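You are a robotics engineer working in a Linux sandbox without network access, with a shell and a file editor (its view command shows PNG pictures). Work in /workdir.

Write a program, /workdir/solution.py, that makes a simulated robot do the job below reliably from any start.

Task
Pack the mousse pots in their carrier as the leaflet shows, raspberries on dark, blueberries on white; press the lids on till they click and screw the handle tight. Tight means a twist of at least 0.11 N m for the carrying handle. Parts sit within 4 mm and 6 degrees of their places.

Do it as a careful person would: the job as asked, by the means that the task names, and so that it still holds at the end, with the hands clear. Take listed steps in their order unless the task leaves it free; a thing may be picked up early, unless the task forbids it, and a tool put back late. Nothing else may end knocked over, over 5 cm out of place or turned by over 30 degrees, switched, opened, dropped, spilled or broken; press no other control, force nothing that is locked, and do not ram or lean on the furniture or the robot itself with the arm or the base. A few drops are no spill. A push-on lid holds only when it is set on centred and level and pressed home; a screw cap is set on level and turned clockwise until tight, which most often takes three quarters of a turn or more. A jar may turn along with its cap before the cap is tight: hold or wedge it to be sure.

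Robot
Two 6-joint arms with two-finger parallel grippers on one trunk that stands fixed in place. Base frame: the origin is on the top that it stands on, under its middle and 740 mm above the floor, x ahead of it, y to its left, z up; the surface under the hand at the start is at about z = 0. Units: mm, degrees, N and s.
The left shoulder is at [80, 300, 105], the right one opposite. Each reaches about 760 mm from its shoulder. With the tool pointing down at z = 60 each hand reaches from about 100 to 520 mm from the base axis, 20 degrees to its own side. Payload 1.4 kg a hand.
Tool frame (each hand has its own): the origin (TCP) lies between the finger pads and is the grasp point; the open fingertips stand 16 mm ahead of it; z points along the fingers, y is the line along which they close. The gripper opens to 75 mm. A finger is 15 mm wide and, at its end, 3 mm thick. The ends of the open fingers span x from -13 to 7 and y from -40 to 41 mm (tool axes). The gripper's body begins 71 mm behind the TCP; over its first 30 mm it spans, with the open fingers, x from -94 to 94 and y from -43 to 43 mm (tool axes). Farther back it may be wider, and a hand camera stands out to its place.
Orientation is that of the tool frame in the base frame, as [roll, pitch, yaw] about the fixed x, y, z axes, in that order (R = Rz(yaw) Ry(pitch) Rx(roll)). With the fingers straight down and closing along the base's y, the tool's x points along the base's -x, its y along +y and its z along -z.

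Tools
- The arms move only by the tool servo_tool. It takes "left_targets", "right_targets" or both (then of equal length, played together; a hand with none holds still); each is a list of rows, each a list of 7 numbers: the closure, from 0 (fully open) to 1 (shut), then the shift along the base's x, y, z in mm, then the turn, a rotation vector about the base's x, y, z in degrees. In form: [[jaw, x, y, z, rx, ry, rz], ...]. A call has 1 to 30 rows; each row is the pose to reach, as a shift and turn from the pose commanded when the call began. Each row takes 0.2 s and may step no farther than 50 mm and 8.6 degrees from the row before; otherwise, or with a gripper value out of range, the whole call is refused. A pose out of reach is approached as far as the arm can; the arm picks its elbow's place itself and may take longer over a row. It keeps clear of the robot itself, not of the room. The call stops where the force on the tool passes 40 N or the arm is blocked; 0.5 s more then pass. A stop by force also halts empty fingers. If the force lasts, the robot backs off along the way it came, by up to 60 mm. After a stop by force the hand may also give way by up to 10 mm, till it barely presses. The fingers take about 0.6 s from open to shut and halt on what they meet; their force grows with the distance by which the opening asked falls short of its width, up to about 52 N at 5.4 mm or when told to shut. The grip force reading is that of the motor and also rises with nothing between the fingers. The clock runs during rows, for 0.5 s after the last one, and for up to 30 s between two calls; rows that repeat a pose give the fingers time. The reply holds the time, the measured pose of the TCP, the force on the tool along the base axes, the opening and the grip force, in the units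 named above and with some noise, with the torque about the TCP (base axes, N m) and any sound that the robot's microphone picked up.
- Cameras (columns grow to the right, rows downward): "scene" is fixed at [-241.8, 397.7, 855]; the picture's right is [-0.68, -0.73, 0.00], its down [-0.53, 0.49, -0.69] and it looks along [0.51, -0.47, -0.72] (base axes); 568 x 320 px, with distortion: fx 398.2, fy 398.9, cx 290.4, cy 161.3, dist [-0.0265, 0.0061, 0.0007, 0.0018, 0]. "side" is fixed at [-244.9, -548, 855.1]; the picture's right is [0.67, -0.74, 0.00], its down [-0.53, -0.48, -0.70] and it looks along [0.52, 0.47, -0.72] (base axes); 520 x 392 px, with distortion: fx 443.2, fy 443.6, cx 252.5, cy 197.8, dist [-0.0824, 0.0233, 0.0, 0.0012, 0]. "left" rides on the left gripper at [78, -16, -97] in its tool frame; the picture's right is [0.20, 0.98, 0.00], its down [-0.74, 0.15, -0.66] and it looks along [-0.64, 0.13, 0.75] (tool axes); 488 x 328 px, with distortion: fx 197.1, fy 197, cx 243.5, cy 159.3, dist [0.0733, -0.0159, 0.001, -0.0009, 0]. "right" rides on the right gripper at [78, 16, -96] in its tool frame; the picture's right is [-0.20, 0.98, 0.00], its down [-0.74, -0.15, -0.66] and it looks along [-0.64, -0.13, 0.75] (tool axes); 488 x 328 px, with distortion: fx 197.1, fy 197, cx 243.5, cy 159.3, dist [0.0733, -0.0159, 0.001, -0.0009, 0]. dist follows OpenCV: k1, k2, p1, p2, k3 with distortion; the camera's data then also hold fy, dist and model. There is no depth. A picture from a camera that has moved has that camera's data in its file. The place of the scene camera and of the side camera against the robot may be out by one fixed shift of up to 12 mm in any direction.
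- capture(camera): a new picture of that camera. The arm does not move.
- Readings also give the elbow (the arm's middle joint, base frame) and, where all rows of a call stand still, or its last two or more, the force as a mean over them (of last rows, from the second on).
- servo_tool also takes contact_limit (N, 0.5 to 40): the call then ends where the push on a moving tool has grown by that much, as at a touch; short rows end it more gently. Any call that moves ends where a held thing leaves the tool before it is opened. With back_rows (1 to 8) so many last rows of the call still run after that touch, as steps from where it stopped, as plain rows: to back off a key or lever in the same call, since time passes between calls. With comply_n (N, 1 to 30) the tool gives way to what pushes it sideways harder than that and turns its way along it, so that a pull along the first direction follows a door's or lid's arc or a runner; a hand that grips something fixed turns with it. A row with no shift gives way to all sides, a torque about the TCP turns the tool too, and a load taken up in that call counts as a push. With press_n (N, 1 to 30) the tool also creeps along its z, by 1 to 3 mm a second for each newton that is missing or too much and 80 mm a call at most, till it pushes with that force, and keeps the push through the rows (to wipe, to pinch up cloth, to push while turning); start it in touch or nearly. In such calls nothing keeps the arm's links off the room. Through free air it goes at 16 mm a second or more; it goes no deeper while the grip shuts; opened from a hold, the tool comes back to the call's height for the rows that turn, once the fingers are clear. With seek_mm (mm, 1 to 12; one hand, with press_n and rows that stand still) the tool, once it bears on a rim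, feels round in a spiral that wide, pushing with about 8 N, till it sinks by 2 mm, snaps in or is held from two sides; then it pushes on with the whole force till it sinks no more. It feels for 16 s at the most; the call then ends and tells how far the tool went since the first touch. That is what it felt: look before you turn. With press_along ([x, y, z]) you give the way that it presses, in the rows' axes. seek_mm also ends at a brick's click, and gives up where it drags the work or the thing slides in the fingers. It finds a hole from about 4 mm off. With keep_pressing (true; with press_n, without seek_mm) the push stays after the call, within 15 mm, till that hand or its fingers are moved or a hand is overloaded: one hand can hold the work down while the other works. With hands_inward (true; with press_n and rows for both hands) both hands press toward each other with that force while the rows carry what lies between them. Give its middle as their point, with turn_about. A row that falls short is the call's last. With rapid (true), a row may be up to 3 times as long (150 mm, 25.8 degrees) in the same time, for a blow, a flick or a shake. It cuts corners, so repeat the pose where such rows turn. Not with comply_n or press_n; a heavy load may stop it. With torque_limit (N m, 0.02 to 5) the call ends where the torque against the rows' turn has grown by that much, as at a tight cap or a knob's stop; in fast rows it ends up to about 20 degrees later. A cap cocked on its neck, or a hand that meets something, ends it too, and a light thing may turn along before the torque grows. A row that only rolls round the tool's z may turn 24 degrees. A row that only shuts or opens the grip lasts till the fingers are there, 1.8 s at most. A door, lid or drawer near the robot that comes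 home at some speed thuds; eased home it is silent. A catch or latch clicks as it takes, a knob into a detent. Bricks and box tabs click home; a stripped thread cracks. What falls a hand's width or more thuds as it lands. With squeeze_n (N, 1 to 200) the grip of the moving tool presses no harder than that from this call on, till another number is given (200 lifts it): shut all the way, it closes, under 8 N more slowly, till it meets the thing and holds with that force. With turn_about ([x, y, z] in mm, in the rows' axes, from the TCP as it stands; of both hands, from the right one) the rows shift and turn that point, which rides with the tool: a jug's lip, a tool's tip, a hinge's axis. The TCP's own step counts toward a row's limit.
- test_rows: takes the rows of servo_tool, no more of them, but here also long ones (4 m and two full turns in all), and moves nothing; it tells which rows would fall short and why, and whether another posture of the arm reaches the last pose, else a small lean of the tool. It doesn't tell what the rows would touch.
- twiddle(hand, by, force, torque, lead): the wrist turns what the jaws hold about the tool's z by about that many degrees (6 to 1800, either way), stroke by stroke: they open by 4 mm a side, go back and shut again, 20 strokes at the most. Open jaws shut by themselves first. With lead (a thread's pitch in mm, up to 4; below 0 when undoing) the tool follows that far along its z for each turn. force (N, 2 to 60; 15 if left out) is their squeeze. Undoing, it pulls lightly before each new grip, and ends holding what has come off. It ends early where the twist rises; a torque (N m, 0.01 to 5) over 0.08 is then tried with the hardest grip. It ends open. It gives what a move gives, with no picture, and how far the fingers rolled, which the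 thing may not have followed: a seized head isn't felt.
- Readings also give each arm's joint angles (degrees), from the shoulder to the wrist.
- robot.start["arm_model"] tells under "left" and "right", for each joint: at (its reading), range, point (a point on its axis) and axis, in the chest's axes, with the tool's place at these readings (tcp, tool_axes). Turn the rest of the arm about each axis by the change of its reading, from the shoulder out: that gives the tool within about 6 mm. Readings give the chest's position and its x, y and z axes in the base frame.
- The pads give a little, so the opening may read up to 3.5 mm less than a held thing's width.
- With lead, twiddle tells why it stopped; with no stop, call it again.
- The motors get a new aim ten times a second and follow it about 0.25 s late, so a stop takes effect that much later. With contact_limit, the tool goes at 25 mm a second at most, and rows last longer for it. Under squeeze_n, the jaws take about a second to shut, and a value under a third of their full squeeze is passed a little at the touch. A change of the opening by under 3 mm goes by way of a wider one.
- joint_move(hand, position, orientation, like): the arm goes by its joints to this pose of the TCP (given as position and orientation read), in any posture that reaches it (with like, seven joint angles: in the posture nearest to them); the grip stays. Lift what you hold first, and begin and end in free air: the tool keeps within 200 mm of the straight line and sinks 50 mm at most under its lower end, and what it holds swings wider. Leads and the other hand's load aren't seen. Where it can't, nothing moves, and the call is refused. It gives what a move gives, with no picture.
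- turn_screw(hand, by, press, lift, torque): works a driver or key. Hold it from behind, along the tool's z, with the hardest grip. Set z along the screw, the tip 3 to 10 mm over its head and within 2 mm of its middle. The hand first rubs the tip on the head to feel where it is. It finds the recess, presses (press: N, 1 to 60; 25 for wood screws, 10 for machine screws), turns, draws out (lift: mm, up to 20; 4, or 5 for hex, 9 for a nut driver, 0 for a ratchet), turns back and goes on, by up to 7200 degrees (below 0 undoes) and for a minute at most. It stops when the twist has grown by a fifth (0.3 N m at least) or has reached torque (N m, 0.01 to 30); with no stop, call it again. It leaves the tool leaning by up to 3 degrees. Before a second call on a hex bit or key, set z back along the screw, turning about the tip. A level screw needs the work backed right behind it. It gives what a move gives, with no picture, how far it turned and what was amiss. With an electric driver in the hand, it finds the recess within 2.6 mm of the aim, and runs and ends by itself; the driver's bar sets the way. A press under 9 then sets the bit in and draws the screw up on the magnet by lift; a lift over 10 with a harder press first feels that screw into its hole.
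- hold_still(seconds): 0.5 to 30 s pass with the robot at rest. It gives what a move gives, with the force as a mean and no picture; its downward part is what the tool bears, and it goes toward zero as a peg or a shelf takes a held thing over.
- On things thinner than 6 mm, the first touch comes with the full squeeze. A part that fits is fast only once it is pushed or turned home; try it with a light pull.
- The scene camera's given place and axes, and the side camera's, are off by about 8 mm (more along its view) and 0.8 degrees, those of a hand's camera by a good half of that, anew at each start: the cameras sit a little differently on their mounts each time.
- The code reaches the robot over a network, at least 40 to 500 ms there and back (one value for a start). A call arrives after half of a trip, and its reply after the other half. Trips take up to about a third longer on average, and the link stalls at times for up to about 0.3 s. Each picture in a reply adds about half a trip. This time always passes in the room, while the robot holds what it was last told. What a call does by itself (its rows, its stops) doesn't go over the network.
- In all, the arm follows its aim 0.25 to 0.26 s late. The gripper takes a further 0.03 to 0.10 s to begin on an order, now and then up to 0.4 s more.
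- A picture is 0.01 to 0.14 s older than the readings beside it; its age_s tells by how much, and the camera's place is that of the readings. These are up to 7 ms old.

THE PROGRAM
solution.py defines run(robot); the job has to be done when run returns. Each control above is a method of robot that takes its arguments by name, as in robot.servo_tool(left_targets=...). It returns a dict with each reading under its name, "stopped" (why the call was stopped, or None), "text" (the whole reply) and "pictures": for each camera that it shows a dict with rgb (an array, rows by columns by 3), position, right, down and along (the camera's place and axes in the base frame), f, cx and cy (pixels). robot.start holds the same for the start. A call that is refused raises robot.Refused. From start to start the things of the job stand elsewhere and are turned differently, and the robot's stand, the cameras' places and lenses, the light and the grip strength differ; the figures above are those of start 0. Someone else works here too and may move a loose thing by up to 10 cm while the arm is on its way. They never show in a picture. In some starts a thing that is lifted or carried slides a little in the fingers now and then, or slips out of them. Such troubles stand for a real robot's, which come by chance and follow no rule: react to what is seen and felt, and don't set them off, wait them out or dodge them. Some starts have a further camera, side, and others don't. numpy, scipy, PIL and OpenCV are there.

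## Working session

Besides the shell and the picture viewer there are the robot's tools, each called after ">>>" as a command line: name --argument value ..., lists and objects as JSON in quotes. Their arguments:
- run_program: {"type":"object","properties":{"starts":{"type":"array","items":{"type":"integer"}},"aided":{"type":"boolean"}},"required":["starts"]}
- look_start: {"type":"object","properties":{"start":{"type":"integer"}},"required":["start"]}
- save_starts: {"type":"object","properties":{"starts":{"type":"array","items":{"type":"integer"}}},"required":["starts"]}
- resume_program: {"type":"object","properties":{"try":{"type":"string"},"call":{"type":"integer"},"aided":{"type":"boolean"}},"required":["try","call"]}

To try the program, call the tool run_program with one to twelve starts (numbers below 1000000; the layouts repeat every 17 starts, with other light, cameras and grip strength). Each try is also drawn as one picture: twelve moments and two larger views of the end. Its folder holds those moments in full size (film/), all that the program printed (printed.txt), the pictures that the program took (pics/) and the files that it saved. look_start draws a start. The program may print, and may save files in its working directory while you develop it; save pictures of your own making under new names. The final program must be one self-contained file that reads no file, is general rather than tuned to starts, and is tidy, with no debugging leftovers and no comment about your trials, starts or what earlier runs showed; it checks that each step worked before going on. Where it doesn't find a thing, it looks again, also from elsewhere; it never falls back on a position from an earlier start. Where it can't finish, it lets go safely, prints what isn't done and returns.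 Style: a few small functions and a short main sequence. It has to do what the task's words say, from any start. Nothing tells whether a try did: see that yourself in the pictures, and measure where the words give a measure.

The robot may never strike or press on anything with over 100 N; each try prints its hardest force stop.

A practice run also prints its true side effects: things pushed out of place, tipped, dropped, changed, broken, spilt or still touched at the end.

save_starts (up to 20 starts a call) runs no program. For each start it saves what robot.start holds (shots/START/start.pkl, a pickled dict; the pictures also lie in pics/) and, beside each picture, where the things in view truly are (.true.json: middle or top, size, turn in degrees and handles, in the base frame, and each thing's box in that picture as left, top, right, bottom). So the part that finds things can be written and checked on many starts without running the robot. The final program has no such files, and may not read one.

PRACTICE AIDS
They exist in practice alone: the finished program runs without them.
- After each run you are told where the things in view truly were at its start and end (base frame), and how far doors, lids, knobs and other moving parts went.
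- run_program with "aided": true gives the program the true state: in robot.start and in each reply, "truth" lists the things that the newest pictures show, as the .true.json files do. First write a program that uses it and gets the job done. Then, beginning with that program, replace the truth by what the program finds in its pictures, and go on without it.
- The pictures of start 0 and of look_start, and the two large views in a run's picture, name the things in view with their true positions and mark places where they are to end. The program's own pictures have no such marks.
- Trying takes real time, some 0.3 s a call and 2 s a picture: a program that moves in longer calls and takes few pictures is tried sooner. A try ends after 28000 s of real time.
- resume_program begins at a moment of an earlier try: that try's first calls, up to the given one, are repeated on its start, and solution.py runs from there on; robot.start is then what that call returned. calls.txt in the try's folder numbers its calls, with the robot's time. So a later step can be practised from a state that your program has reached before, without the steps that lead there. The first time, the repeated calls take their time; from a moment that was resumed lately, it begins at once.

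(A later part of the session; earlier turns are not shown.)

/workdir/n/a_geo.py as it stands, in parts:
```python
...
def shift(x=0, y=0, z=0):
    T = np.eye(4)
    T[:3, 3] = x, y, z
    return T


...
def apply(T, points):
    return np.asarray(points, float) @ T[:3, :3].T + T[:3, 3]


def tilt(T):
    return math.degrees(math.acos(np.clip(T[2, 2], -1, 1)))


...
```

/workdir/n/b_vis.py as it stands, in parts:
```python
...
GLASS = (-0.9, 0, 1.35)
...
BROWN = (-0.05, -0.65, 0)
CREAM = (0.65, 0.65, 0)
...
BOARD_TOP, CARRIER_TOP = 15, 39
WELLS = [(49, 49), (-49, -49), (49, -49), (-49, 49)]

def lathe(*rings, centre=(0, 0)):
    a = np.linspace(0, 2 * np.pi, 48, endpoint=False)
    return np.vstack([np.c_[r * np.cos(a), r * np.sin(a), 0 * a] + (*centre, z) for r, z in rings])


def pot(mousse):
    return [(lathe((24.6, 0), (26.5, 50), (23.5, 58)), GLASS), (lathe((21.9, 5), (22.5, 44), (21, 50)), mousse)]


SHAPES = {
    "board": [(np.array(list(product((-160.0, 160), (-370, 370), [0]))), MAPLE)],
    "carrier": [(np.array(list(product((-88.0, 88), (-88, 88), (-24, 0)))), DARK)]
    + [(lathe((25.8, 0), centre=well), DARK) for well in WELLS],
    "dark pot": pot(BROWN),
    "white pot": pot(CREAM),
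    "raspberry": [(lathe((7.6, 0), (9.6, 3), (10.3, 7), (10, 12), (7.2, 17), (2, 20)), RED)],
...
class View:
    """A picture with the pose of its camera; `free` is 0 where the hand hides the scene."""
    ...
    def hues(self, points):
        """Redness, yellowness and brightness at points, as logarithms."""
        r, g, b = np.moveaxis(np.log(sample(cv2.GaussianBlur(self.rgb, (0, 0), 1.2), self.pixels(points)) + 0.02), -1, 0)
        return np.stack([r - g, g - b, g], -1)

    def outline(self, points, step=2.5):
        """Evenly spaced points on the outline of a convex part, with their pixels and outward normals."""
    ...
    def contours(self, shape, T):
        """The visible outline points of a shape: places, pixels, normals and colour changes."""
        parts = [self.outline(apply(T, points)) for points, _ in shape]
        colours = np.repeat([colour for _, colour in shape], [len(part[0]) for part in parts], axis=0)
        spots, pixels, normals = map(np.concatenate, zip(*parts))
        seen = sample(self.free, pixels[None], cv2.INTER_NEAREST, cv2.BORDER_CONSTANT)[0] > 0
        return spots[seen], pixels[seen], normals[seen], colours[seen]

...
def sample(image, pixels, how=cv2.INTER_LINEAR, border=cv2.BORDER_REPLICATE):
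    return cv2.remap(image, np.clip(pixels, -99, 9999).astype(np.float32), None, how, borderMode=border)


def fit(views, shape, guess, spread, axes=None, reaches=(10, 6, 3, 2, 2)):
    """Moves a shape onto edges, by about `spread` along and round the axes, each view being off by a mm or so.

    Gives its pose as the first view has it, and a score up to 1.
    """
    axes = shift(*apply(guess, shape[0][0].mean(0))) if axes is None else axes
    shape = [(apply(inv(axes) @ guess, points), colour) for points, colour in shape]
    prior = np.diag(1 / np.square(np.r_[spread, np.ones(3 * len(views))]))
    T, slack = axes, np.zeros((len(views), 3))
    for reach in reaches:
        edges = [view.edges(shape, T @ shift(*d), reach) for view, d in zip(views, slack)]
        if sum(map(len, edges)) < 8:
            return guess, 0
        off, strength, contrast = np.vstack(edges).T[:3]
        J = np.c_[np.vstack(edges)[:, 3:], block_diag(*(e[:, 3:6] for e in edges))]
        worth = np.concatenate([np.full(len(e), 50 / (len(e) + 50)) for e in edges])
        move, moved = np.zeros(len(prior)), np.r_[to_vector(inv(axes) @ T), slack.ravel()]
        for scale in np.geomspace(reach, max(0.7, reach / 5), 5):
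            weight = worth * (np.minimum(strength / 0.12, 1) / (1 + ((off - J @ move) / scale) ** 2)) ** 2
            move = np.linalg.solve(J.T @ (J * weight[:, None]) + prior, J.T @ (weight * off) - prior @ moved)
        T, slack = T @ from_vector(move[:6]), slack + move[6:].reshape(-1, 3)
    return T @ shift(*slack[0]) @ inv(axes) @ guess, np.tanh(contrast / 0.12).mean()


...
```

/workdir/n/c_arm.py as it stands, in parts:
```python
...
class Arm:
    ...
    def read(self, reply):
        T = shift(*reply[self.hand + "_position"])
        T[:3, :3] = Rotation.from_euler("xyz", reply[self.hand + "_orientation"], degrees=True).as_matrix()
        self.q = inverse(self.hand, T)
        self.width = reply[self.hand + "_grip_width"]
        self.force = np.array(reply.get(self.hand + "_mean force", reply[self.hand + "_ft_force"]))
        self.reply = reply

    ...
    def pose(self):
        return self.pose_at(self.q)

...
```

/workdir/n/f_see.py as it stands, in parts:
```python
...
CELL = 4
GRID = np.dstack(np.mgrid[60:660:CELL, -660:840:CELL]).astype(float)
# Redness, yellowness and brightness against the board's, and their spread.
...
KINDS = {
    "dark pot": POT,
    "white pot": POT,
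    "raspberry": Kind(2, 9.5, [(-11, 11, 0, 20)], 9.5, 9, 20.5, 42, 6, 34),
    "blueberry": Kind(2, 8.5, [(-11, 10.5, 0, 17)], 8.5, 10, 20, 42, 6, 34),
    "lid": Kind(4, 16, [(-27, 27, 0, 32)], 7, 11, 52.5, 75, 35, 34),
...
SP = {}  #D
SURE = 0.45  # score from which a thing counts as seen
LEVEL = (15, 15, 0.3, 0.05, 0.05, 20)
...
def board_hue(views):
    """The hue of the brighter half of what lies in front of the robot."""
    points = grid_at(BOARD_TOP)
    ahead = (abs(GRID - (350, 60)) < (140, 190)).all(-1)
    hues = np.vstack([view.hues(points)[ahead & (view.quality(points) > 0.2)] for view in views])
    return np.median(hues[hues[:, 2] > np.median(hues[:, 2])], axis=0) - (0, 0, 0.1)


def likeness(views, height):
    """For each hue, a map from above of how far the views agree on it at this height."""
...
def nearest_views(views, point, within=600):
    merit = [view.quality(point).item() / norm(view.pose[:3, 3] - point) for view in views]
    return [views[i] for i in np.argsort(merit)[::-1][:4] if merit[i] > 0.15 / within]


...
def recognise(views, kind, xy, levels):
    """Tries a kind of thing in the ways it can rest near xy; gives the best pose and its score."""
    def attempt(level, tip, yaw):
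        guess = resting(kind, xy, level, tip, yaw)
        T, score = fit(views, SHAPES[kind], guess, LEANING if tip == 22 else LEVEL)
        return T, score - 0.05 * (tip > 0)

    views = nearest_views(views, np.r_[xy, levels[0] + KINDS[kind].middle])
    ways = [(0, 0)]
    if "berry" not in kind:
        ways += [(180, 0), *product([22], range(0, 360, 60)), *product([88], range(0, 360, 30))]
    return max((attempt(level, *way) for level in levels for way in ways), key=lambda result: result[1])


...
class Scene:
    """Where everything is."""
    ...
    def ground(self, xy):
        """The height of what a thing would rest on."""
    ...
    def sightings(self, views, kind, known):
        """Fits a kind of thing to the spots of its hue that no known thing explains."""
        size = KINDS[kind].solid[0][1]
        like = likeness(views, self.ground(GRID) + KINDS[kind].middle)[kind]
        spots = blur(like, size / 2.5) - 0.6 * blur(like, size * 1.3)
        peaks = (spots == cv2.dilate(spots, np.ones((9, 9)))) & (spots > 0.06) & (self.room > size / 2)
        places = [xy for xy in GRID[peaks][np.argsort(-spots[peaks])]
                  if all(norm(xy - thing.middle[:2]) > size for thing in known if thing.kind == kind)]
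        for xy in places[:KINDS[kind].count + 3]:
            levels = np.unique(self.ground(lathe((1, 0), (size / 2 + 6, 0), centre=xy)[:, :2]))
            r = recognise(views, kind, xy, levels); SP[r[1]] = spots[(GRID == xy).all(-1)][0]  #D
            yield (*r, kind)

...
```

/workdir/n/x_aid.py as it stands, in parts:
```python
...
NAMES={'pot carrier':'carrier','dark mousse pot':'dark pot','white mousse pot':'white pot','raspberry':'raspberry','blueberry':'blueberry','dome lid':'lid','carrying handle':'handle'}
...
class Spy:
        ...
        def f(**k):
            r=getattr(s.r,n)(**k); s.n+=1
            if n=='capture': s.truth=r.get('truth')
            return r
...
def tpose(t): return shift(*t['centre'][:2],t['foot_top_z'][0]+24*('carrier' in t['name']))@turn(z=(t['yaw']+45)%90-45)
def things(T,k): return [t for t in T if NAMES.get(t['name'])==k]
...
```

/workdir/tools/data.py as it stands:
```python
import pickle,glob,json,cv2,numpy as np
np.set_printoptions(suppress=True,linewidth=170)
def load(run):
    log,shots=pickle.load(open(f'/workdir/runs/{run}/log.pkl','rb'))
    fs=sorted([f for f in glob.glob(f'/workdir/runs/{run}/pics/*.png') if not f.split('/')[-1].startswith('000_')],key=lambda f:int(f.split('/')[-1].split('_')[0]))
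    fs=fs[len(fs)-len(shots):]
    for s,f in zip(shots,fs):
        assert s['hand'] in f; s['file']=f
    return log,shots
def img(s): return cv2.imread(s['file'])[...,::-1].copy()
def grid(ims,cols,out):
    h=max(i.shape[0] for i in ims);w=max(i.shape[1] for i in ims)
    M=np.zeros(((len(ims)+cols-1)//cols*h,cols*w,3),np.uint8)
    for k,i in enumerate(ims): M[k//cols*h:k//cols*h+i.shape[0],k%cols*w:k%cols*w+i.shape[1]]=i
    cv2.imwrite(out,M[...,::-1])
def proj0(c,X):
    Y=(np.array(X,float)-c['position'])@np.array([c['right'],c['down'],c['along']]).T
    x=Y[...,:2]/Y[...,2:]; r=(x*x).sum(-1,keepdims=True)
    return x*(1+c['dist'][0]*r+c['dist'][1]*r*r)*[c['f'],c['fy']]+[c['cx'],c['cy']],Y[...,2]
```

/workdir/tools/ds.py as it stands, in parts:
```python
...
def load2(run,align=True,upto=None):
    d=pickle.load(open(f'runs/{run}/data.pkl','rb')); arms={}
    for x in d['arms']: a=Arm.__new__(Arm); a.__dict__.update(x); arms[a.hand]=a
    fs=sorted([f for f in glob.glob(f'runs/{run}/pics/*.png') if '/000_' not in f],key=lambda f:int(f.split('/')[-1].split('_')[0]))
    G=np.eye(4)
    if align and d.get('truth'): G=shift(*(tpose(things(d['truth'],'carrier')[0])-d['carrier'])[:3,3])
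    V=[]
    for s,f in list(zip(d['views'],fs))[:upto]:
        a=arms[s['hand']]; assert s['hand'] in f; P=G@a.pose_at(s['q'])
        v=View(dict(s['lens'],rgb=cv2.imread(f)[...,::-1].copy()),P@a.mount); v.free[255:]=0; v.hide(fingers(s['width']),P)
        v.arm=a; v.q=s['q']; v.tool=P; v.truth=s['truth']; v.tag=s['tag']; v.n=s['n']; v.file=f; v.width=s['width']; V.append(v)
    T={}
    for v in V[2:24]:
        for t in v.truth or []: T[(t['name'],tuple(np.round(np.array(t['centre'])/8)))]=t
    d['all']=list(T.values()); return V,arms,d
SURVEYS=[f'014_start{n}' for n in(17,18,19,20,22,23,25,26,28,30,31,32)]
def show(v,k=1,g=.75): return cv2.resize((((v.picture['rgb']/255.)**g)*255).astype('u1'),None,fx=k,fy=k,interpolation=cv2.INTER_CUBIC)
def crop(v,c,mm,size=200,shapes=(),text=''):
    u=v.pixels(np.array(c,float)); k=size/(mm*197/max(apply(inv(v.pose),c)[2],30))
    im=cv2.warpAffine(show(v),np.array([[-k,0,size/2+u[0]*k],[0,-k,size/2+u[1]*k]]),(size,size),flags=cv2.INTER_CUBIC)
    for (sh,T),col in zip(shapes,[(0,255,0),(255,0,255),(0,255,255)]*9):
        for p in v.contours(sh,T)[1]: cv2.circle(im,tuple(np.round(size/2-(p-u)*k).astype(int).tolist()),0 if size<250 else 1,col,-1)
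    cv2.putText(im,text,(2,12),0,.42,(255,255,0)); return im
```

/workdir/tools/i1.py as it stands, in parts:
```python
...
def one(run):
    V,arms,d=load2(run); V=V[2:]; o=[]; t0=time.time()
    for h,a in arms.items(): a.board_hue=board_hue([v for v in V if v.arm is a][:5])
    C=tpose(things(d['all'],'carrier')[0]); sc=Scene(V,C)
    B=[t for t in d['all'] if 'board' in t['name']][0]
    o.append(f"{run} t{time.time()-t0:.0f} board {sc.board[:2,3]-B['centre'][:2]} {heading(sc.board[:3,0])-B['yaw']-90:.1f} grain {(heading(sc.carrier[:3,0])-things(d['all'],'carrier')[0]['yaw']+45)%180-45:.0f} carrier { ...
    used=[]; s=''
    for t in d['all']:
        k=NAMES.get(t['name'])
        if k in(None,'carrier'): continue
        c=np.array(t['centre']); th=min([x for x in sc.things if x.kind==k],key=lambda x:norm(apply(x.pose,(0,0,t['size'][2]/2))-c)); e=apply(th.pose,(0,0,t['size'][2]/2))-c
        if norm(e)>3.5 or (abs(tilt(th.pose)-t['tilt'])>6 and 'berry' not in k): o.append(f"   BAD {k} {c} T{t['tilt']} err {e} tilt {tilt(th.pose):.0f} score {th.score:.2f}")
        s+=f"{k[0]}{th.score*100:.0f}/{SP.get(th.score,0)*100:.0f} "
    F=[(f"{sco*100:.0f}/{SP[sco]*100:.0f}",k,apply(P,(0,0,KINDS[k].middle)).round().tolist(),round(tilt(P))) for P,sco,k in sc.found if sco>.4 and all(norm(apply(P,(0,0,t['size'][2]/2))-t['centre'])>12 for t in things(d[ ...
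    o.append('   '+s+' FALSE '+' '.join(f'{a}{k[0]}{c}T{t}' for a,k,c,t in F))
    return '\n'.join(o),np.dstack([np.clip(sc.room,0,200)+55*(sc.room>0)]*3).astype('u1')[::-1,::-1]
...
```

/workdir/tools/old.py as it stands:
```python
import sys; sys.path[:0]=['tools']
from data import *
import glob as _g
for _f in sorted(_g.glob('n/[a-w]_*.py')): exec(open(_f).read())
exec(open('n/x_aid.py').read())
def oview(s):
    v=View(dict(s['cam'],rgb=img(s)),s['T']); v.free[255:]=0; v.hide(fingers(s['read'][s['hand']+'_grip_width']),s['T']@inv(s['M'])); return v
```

```bash
cd /workdir && python3 - <<'E'
s=open('n/b_vis.py').read()
s=s.replace('shift(*slack[0])','shift(*slack.mean(0))').replace('Gives its pose as the first view has it, and a score up to 1.','Gives its pose and a score up to 1.')
open('n/b_vis.py','w').write(s)
s=open('n/f_see.py').read()
s=s.replace('-660:840','-720:860').replace('self.room > size / 2','self.room > size - 5')
open('n/f_see.py','w').write(s)
E
cat > tools/i3.py <<'E'
from ds import *
import sys
ims=[]
for n,c in((19,(169,257)),(28,(444,49)),(30,(305,298)),(22,(201,401)),(22,(196,677)),(17,(397,-59))):
    V,arms,d=load2(f'014_start{n}'); V=V[2:]
    for h,a in arms.items(): a.board_hue=board_hue([v for v in V if v.arm is a][:5])
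    t=min(d['all'],key=lambda t:norm(np.array(t['centre'][:2])-c)); k=NAMES[t['name']]
    Scene.update=lambda s,v:0; sc=Scene(V,tpose(things(d['all'],'carrier')[0]))
    F=list(sc.sightings(V,k,[])); print(n,k,c,[(apply(P,(0,0,29)).round().tolist(),round(tilt(P)),'%.2f/%.2f'%(s,SP[s])) for P,s,_ in F])
    P=min(F,key=lambda f:norm(apply(f[0],(0,0,29))[:2]-c))[0]
    ims+=[crop(v,t['centre'],130,220,[(SHAPES[k],P)]) for v in (nearest_views(V,np.array(t['centre']),2000)*4)[:4]]
grid(ims,8,'v/a.png')
E
rm -f v/*.png; python3 tools/i3.py
```

```text
19 white pot (169, 257) [([432.0, 296.0, 44.0], 0, '0.80/0.49'), ([160.0, 256.0, 29.0], 0, '0.34/0.49'), ([87.0, 24.0, 29.0], 0, '0.18/0.16'), ([246.0, -389.0, 54.0], 26, '0.19/0.16'), ([348.0, -421.0, 53.0], 27, '0.24/0.15')]
28 white pot (444, 49) [([446.0, 48.0, 44.0], 0, '0.40/0.57'), ([384.0, 302.0, 44.0], 0, '0.74/0.54'), ([424.0, 400.0, 29.0], 0, '0.00/0.54'), ([382.0, -259.0, 51.0], 19, '0.27/0.19'), ([272.0, -387.0, 41.0], 88, '0.11/0.19')]
30 dark pot (305, 298) [([226.0, 303.0, 29.0], 0, '0.76/0.54'), ([129.0, -570.0, 29.0], 0, '0.29/0.47'), ([70.0, -307.0, 26.0], 88, '0.17/0.45'), ([76.0, 304.0, 36.0], 22, '0.16/0.33'), ([69.0, -15.0, 29.0], 0, '0.11/0.32')]
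22 white pot (201, 401) [([204.0, 420.0, 29.0], 0, '0.45/0.64'), ([196.0, 720.0, 29.0], 0, '0.00/0.14'), ([379.0, -62.0, 50.0], 21, '0.22/0.21'), ([60.0, 788.0, 29.0], 0, '0.00/0.14'), ([453.0, 229.0, 41.0], 88, '0.02/0.10')]
22 white pot (196, 677) [([204.0, 420.0, 29.0], 0, '0.45/0.64'), ([196.0, 720.0, 29.0], 0, '0.00/0.14'), ([379.0, -62.0, 50.0], 21, '0.22/0.21'), ([60.0, 788.0, 29.0], 0, '0.00/0.14'), ([453.0, 229.0, 41.0], 88, '0.02/0.10')]
17 dark pot (397, -59) [([397.0, -59.0, 44.0], 0, '0.64/0.58'), ([444.0, 116.0, 44.0], 0, '0.52/0.58'), ([76.0, -295.0, 29.0], 0, '0.10/0.35'), ([60.0, -5.0, 26.0], 88, '0.06/0.35'), ([146.0, -134.0, 52.0], 0, '0.21/0.31')]
```

View /workdir/v/a.png

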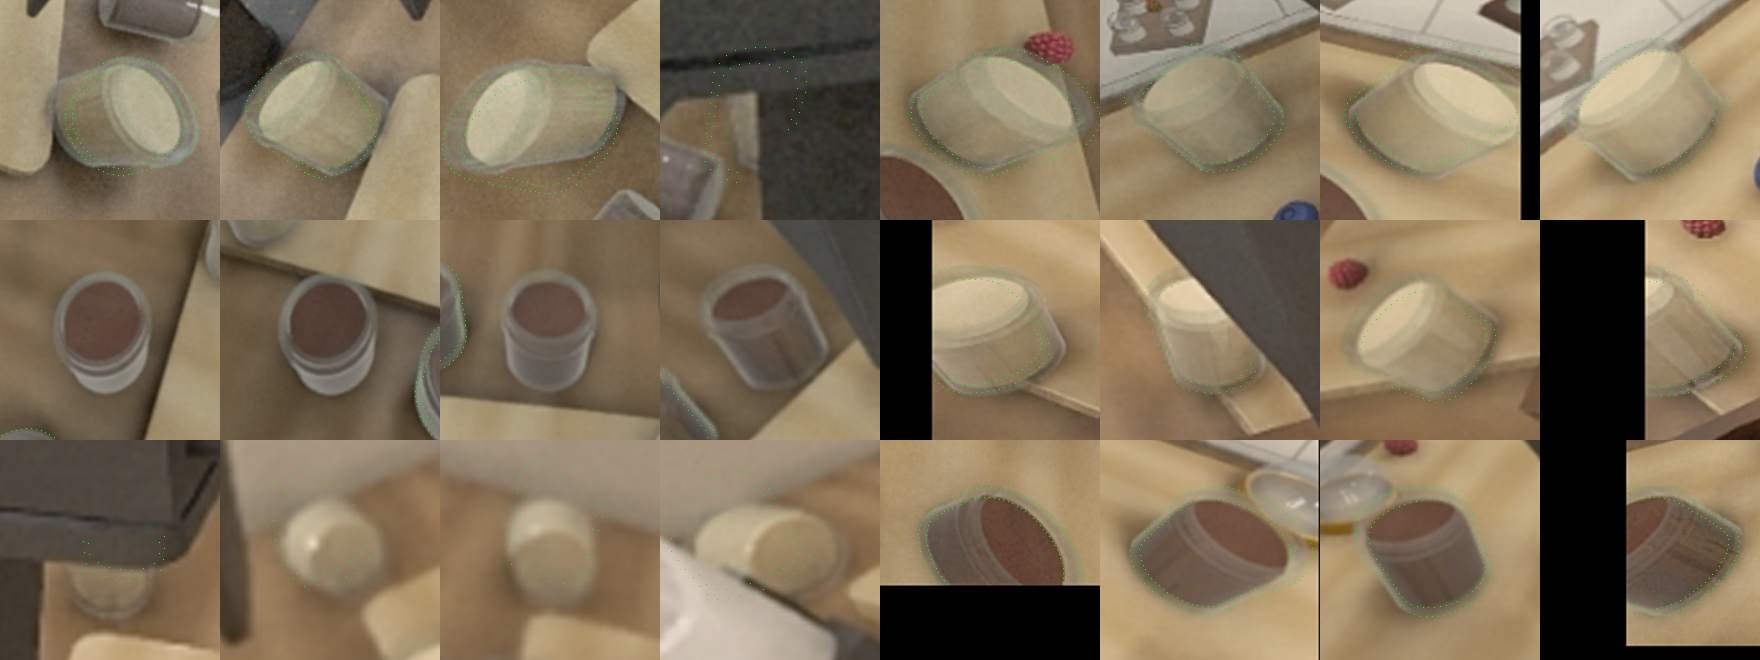

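```bash
cd /workdir && cat > tools/i4.py <<'E'
from ds import *
ims=[]
for n in(19,22,26):
    V,arms,d=load2(f'014_start{n}')
    for v in(V[3],V[14]):
        im=show(v,1,.55); im[cv2.morphologyEx(v.free,cv2.MORPH_GRADIENT,np.ones((2,2)))>0]=(0,255,0); ims.append(cv2.resize(im,None,fx=1.3,fy=1.3))
import glob
for f in sorted(glob.glob('runs/01[0-3]_start12/pics/*_[lr]*.png'))[3::5][:3]: ims.append(cv2.resize(((cv2.imread(f)[...,::-1]/255)**.55*255).astype('u1'),None,fx=1.3,fy=1.3))
grid(ims,3,'v/a.png')
E
rm -f v/*.png; python3 tools/i4.py
```

```text
(no output)
```

View /workdir/v/a.png

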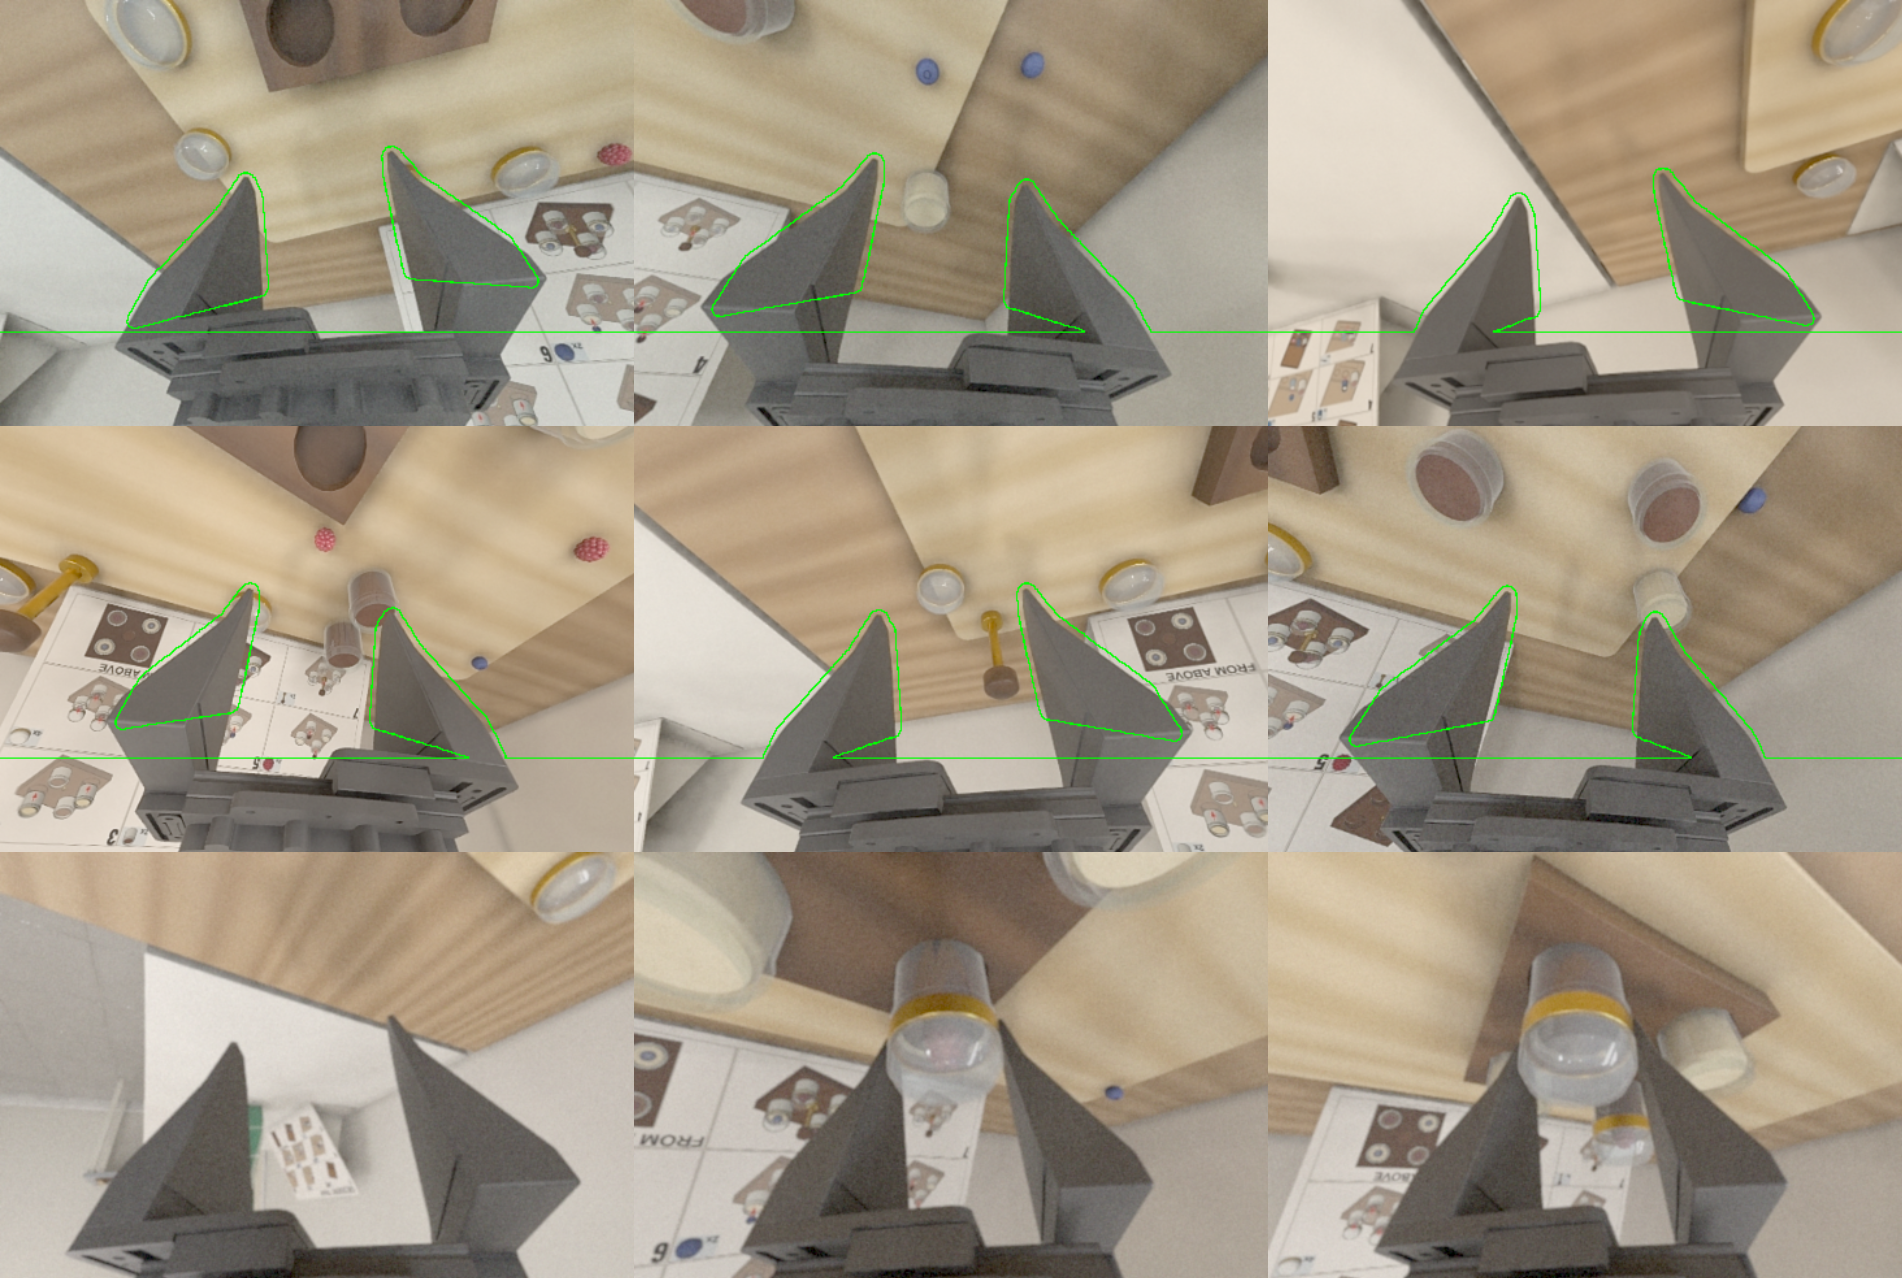

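```bash
cd /workdir && sed -i 's/free\[255:\]/free[212:]/' n/c_arm.py tools/ds.py tools/old.py && cat > tools/i5.py <<'E'
from ds import *
import sys
from multiprocessing import Pool
cv2.setNumThreads(1)
S0=dict(SHAPES); MC={'dark pot':(0.45,-0.85,-0.15),'white pot':(1.2,0.4,-0.4)}; HALF=[False]
def contours(self, shape, T):
    parts=[]
    for j,(points,_) in enumerate(shape):
        P=apply(T,points); o=self.outline(P)
        if j==2 and len(shape)==3:
            c=P.mean(0); e=self.pose[:3,3]-c; n=np.cross(P[0]-c,P[12]-c); k=np.full(len(o[0]),n@e>.3*norm(n)*norm(e))
            if HALF[0]: k&=(o[0]-c)@e>0
            o=[x[k] for x in o]
        parts.append(o)
    colours = np.repeat([colour for _, colour in shape], [len(part[0]) for part in parts], axis=0)
    spots, pixels, normals = map(np.concatenate, zip(*parts))
    seen = sample(self.free, pixels[None], cv2.INTER_NEAREST, cv2.BORDER_CONSTANT)[0] > 0
    return spots[seen], pixels[seen], normals[seen], colours[seen]
View.contours=contours
def one(run):
    V,arms,d=load2(run); V=V[2:]; o=[]; rs=np.random.RandomState(1)
    for t in d['all']:
        k=NAMES.get(t['name']); c=np.array(t['centre'])
        if k not in MC or c[1]>600: continue
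        xy=c[:2]+rs.randn(2)*6; row=[]
        for ring,HALF[0],cr in((None,0,None),((19.3,55.3),0,None),((21.3,58),0,None),((21.3,58),1,None),((21.3,58),1,(1.2,.8,-1.2)),((21,50),0,None)):
            SHAPES[k]=[S0[k][0],(S0[k][1][0],cr if cr and k=='white pot' else S0[k][1][1])]+([(lathe(ring),MC[k])] if ring else [])
            P,s=recognise(V,k,xy,[15*(c[2]>40)]); row.append((s,norm(apply(P,(0,0,29))-c),abs(tilt(P)-t['tilt'])))
        o.append((k,t['tilt'],row))
    return o
R=sum(Pool(2).map(one,SURVEYS),[])
for k in MC:
    A=np.array([r[2] for r in R if r[0]==k]); print(k,len(A),'\n score',A[...,0].mean(0),'min',A[...,0].min(0),'\n err',np.median(A[...,1],0),'bad',((A[...,1]>5)|(A[...,2]>6)).sum(0))
for k,t,r in R:
    r=np.array(r)
    if t>5 or r[:,1].max()>5 or r[:,2].max()>6: print(k,t,r[:,0],r[:,1].round(),r[:,2].round())
E
export OMP_NUM_THREADS=1 OPENBLAS_NUM_THREADS=1; time python3 tools/i5.py
```

```text
dark pot 24 
 score [0.74 0.73 0.64 0.75 0.75 0.67] min [0.27 0.6  0.17 0.66 0.66 0.33] 
 err [1.33 1.4  1.43 1.4  1.4  1.08] bad [1 0 4 0 0 2]
white pot 23 
 score [0.68 0.66 0.61 0.66 0.66 0.66] min [0.33 0.5  0.29 0.29 0.28 0.55] 
 err [1.7  1.77 1.67 1.67 1.59 1.76] bad [1 2 9 2 3 3]
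white pot 88 [0.63 0.63 0.63 0.63 0.68 0.63] [1. 1. 1. 1. 1. 1.] [0. 0. 0. 0. 0. 0.]
dark pot 0 [0.85 0.81 0.7  0.86 0.86 0.76] [1. 1. 3. 1. 1. 1.] [  0.   0. 180.   0.   0.   0.]
white pot 22 [0.83 0.75 0.75 0.8  0.79 0.71] [2. 2. 2. 2. 2. 3.] [1. 1. 1. 0. 0. 1.]
white pot 22 [0.33 0.5  0.29 0.29 0.28 0.64] [4. 3. 5. 5. 5. 3.] [1. 4. 2. 0. 1. 1.]
dark pot 88 [0.7 0.7 0.7 0.7 0.7 0.7] [2. 2. 2. 2. 2. 2.] [0. 0. 0. 0. 0. 0.]
white pot 0 [0.79 0.76 0.69 0.77 0.72 0.71] [2. 2. 2. 2. 2. 2.] [  0.   0. 180.   0.   0.   0.]
dark pot 0 [0.27 0.66 0.17 0.69 0.69 0.33] [5. 2. 5. 2. 2. 3.] [22.  1. 20.  1.  1. 13.]
dark pot 0 [0.88 0.84 0.73 0.88 0.88 0.78] [1. 1. 1. 1. 1. 1.] [  0.   0. 180.   0.   0.   0.]
dark pot 21 [0.7  0.67 0.65 0.7  0.7  0.67] [2. 2. 2. 2. 2. 2.] [1. 2. 0. 0. 0. 1.]
white pot 0 [0.73 0.71 0.62 0.69 0.66 0.66] [1. 1. 2. 1. 1. 1.] [  0.   0. 180.   0.   0.   0.]
white pot 0 [0.69 0.5  0.5  0.5  0.56 0.71] [1. 1. 1. 1. 1. 1.] [  0. 180. 180. 180. 180.   0.]
white pot 88 [0.82 0.82 0.82 0.82 0.7  0.82] [2. 2. 2. 2. 3. 2.] [0. 0. 0. 0. 0. 0.]
white pot 0 [0.66 0.65 0.57 0.66 0.64 0.66] [2. 2. 1. 2. 2. 2.] [  0.   0. 180.   0.   0.   0.]
white pot 88 [0.62 0.62 0.62 0.62 0.69 0.62] [1. 1. 1. 1. 1. 1.] [0. 0. 0. 0. 0. 0.]
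white pot 0 [0.73 0.67 0.65 0.69 0.67 0.65] [1. 1. 2. 1. 1. 2.] [  0.   0. 180.   0.   0. 180.]
white pot 0 [0.7  0.67 0.63 0.67 0.66 0.63] [3. 3. 4. 3. 2. 4.] [  0.   0. 180.   0.   0. 180.]
white pot 0 [0.68 0.67 0.58 0.68 0.71 0.7 ] [2. 2. 2. 2. 2. 2.] [  0.   0. 180.   0.   0.   0.]
white pot 0 [0.83 0.78 0.71 0.79 0.76 0.76] [1. 1. 1. 1. 1. 1.] [  0.   0. 180.   0.   0.   0.]
white pot 88 [0.55 0.55 0.55 0.55 0.81 0.55] [2. 2. 2. 2. 1. 2.] [0. 0. 0. 0. 0. 0.]
dark pot 20 [0.7  0.68 0.66 0.7  0.7  0.64] [3. 3. 3. 3. 3. 3.] [2. 2. 0. 0. 0. 2.]
white pot 0 [0.56 0.56 0.56 0.56 0.56 0.56] [2. 2. 2. 2. 2. 2.] [180. 180. 180. 180. 180. 180.]
dark pot 0 [0.71 0.65 0.6  0.68 0.68 0.6 ] [1. 1. 1. 2. 2. 1.] [  0.   0. 180.   0.   0. 180.]
real	1m12.974s
user	2m24.216s
sys	0m0.380s
```

```bash
cd /workdir && python3 - <<'E'
s=open('n/b_vis.py').read()
a=s.index('def pot('); b=s.index('SHAPES = ')
s=s[:a]+'''def pot(mousse, mouth):
    return [(lathe((24.6, 0), (26.5, 50), (23.5, 58)), GLASS), (lathe((21.9, 5), (22.5, 44), (21, 50)), mousse), mouth]


'''+s[b:]
s=s.replace('pot(BROWN)','pot(BROWN, (lathe((19.3, 55.3)), (0.45, -0.85, -0.15)))').replace('pot(CREAM)','pot(CREAM, (lathe((21, 50)), (1.2, 0.4, -0.4)))')
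s=s.replace('''        parts = [self.outline(apply(T, points)) for points, _ in shape]
''','''        shape = [part for part in shape if part is shape[0] or self.faces(apply(T, part[0]))]
        parts = [self.outline(apply(T, points)) for points, _ in shape]
''')
s=s.replace('''    def contours(self''','''    def faces(self, points):
        """A single ring shows only from above."""
        if len(points) != RING:
            return True
        up, back = np.cross(points[1] - points[0], points[2] - points[1]), self.pose[:3, 3] - points.mean(0)
        return up @ back > 0.3 * norm(up) * norm(back)

    def contours(self''').replace('np.linspace(0, 2 * np.pi, 48,','np.linspace(0, 2 * np.pi, RING,').replace('WELLS = [','RING = 48\nWELLS = [')
open('n/b_vis.py','w').write(s)
s=open('n/f_see.py').read()
s=s.replace('''        ways += [(180, 0), *product([22], range(0, 360, 60)), *product([88], range(0, 360, 30))]
''','''        ways += [*product([22], range(0, 360, 60)), *product([88], range(0, 360, 30))]
    if kind in ("lid", "handle"):
        ways += [(180, 0)]
''')
s=s.replace('''        like = likeness(views, self.ground(GRID) + KINDS[kind].middle)[kind]
''','''        hues = likeness(views, self.ground(GRID) + KINDS[kind].middle)
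        like = hues[kind] + 0.6 * hues["carrier"] * (kind == "dark pot")
''').replace('(self.room > size - 5)','(self.room > size - 5) & (GRID[..., 0] > 85)').replace('count + 3','count + 5').replace('SURE = 0.45','SURE = 0.4')
open('n/f_see.py','w').write(s)
E
sed -i 's/norm(e)>3.5/norm(e)>5/; s/sco>.4 /sco>.35 /' tools/i1.py; export OMP_NUM_THREADS=1 OPENBLAS_NUM_THREADS=1; rm -f v/*.png; time python3 tools/i1.py
```

```text
014_start17 t17 board [-0.97 -0.48] 0.2 grain 0 carrier [ 0.39 -0.92 88.  ]
   BAD lid [ 499. -414.   31.] T0 err [ 0.15 -5.32 -0.02] tilt 0 score 0.82
   d62/62 r87/67 w63/60 b88/73 w63/54 b89/70 d63/65 r87/72 l70/57 l72/57 l82/54 l73/63 h84/72  FALSE 
014_start18 t17 board [-0.96 -0.35] -0.2 grain 0 carrier [-3.94  1.21 -3.  ]
   BAD white pot [495. 216.  44.] T0 err [-3.61 -0.9   1.41] tilt 8 score 0.70
   BAD white pot [401. 333.  35.] T22 err [ 9.37 22.25 -9.79] tilt 88 score 0.75
   d81/63 r92/75 w70/55 b93/72 w75/32 b90/74 d72/57 r88/76 l66/61 l77/60 l69/67 l72/63 h85/72  FALSE 36/39d[218.0, 323.0, 28.0]T0 75/32w[409.0, 355.0, 25.0]T88
014_start19 t19 board [-0.98 -1.32] -0.1 grain 0 carrier [-3.12  0.52 89.  ]
   BAD white pot [169. 257.  35.] T22 err [263.24  39.27   8.51] tilt 0 score 0.68
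   d78/55 r93/76 w68/51 b83/70 w68/51 b89/74 d73/59 r83/72 l60/65 l82/60 l74/55 l75/65 h79/72  FALSE 46/22l[80.0, 331.0, 28.0]T88
014_start20 t17 board [-0.88  0.88] 0.1 grain 0 carrier [ 1.08 -0.91  5.  ]
   BAD white pot [500. 357.  44.] T0 err [11.04 10.01 -6.19] tilt 19 score 0.71
   d68/65 r89/75 w64/67 b90/74 w71/56 b91/74 d75/57 r87/78 l58/67 l82/62 l70/64 l71/60 h64/71  FALSE 71/56w[511.0, 367.0, 37.0]T19
014_start22 t15 board [-0.45 -0.67] 0.1 grain 0 carrier [-0.67 -2.13 89.  ]
   BAD white pot [201. 401.  44.] T0 err [  2.71  19.21 -14.85] tilt 0 score 0.46
   BAD white pot [196. 677.  26.] T88 err [   7.71 -256.79    3.15] tilt 0 score 0.46
   d61/59 r94/67 w46/64 b93/36 w46/64 b68/43 d83/59 r86/77 l70/49 l74/57 l85/64 l72/59 h83/69  FALSE 46/64w[204.0, 420.0, 28.0]T0
014_start23 t16 board [-0.51  0.64] -0.1 grain 0 carrier [-1.  0.  0.]
   d67/62 r94/75 w61/67 b87/76 w67/55 b93/76 d78/57 r93/76 l84/60 l77/64 l65/66 l76/66 h71/69  FALSE 
014_start25 t15 board [-0.84  0.4 ] -0.2 grain 0 carrier [-2.   0.1 -3. ]
   d80/59 r85/77 w82/66 b92/75 w66/59 b79/70 d77/58 r93/76 l84/61 l68/64 l67/68 l80/65 h88/69  FALSE 
014_start26 t16 board [-0.9   0.55] -0.0 grain 0 carrier [-2. -1.  0.]
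   BAD white pot [372. 393.  44.] T0 err [-0.78 -0.18  1.97] tilt 11 score 0.64
   d82/60 r80/78 w62/65 b73/61 w64/63 b89/74 d80/53 r85/75 l73/60 l81/60 l78/63 l53/70 h86/72  FALSE 41/10l[149.0, 193.0, 28.0]T88
014_start28 t17 board [-0.81 -1.52] -0.1 grain 0 carrier [-1.78 -0.91 92.  ]
   d74/66 w47/60 b94/74 w60/58 b90/73 d72/66 r77/76 l82/62 l78/57 l75/69 l67/55 h68/72 r87/71  FALSE 
014_start30 t16 board [-0.95  0.33] -0.2 grain 0 carrier [-2.67  1.7   1.  ]
   BAD lid [ 179. -386.   26.] T25 err [-3.75 -4.34 -1.82] tilt 24 score 0.72
   d79/59 r92/77 w70/66 b88/77 w65/56 b92/74 d84/44 r90/76 l72/63 l66/68 l75/62 l67/68 h88/70  FALSE 43/18l[82.0, 334.0, 28.0]T88
014_start31 t19 board [-0.61 -0.39] 0.0 grain 0 carrier [-0.24  1.99 92.  ]
   d61/60 r91/76 w75/69 b62/34 w70/57 b93/74 d80/57 r91/75 l83/66 l72/69 l82/63 l58/69 h65/73  FALSE 
014_start32 t16 board [-0.84  0.48] -0.3 grain 0 carrier [-1.  1.  0.]
   d68/62 r82/72 w68/61 b89/72 w58/49 b79/61 d59/56 r80/73 l71/64 l67/64 l67/65 l82/63 h81/72  FALSE 55/11r[306.0, 418.0, 24.0]T0
real	1m44.634s
user	3m22.327s
sys	0m1.323s
```

View /workdir/v/a.png

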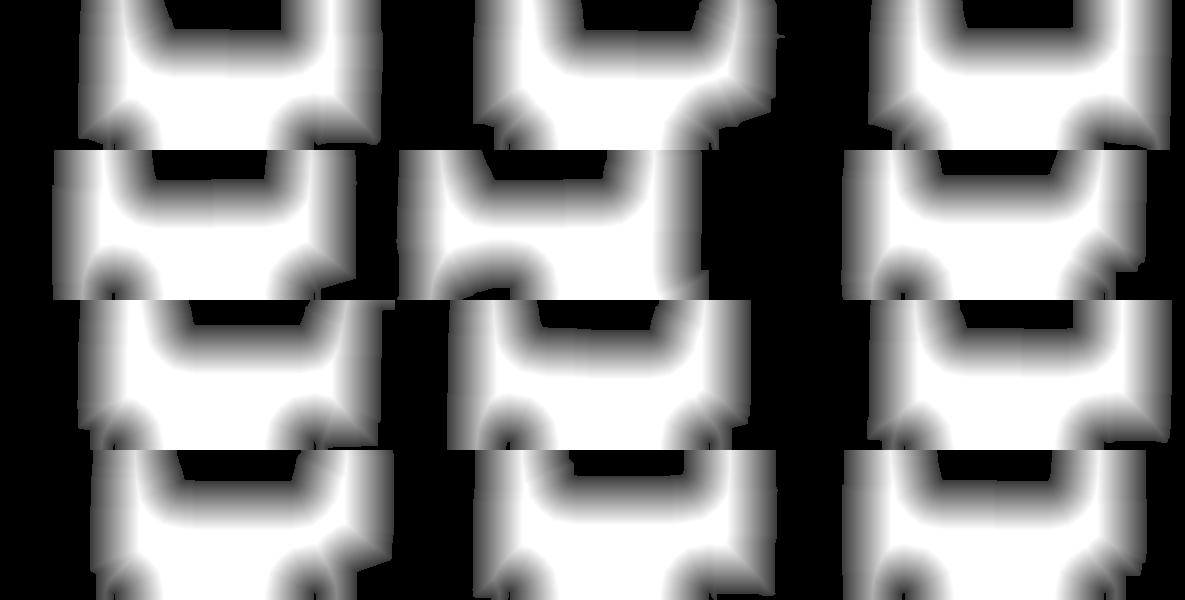

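```bash
cd /workdir
cat > tools/j1.py <<'E'
from ds import *
D=pickle.load(open('v/cal.pkl','rb')); B=[]
for run,S in D.items():
    tags=sorted({(s['tag'][0],tuple(s['tag'][1])) for s in S if not isinstance(s['tag'],str) and 'berry' in s['tag'][0]})
    for n,c in tags:
        SS=[s for s in S if not isinstance(s['tag'],str) and tuple(s['tag'][1])==c]
        t=min([t for s in SS for t in s['truth']],key=lambda t:norm(np.array(t['centre'])-c)); B.append((run,n,np.array(c),t,[oview(s) for s in SS]))
B.sort(key=lambda b:-b[3]['tilt'])
if __name__=='__main__':
    print(len(B)); grid([crop(v,c,36,200,text=f"{run[4:]} T{t['tilt']} y{t['yaw']} d{norm(v.pose[:3,3]-c):.0f}") for run,n,c,t,L in B[:15] for v in (L*3)[:3]],9,'v/a.png')
E
rm -f v/*.png; python3 tools/j1.py
```

```text
20
```

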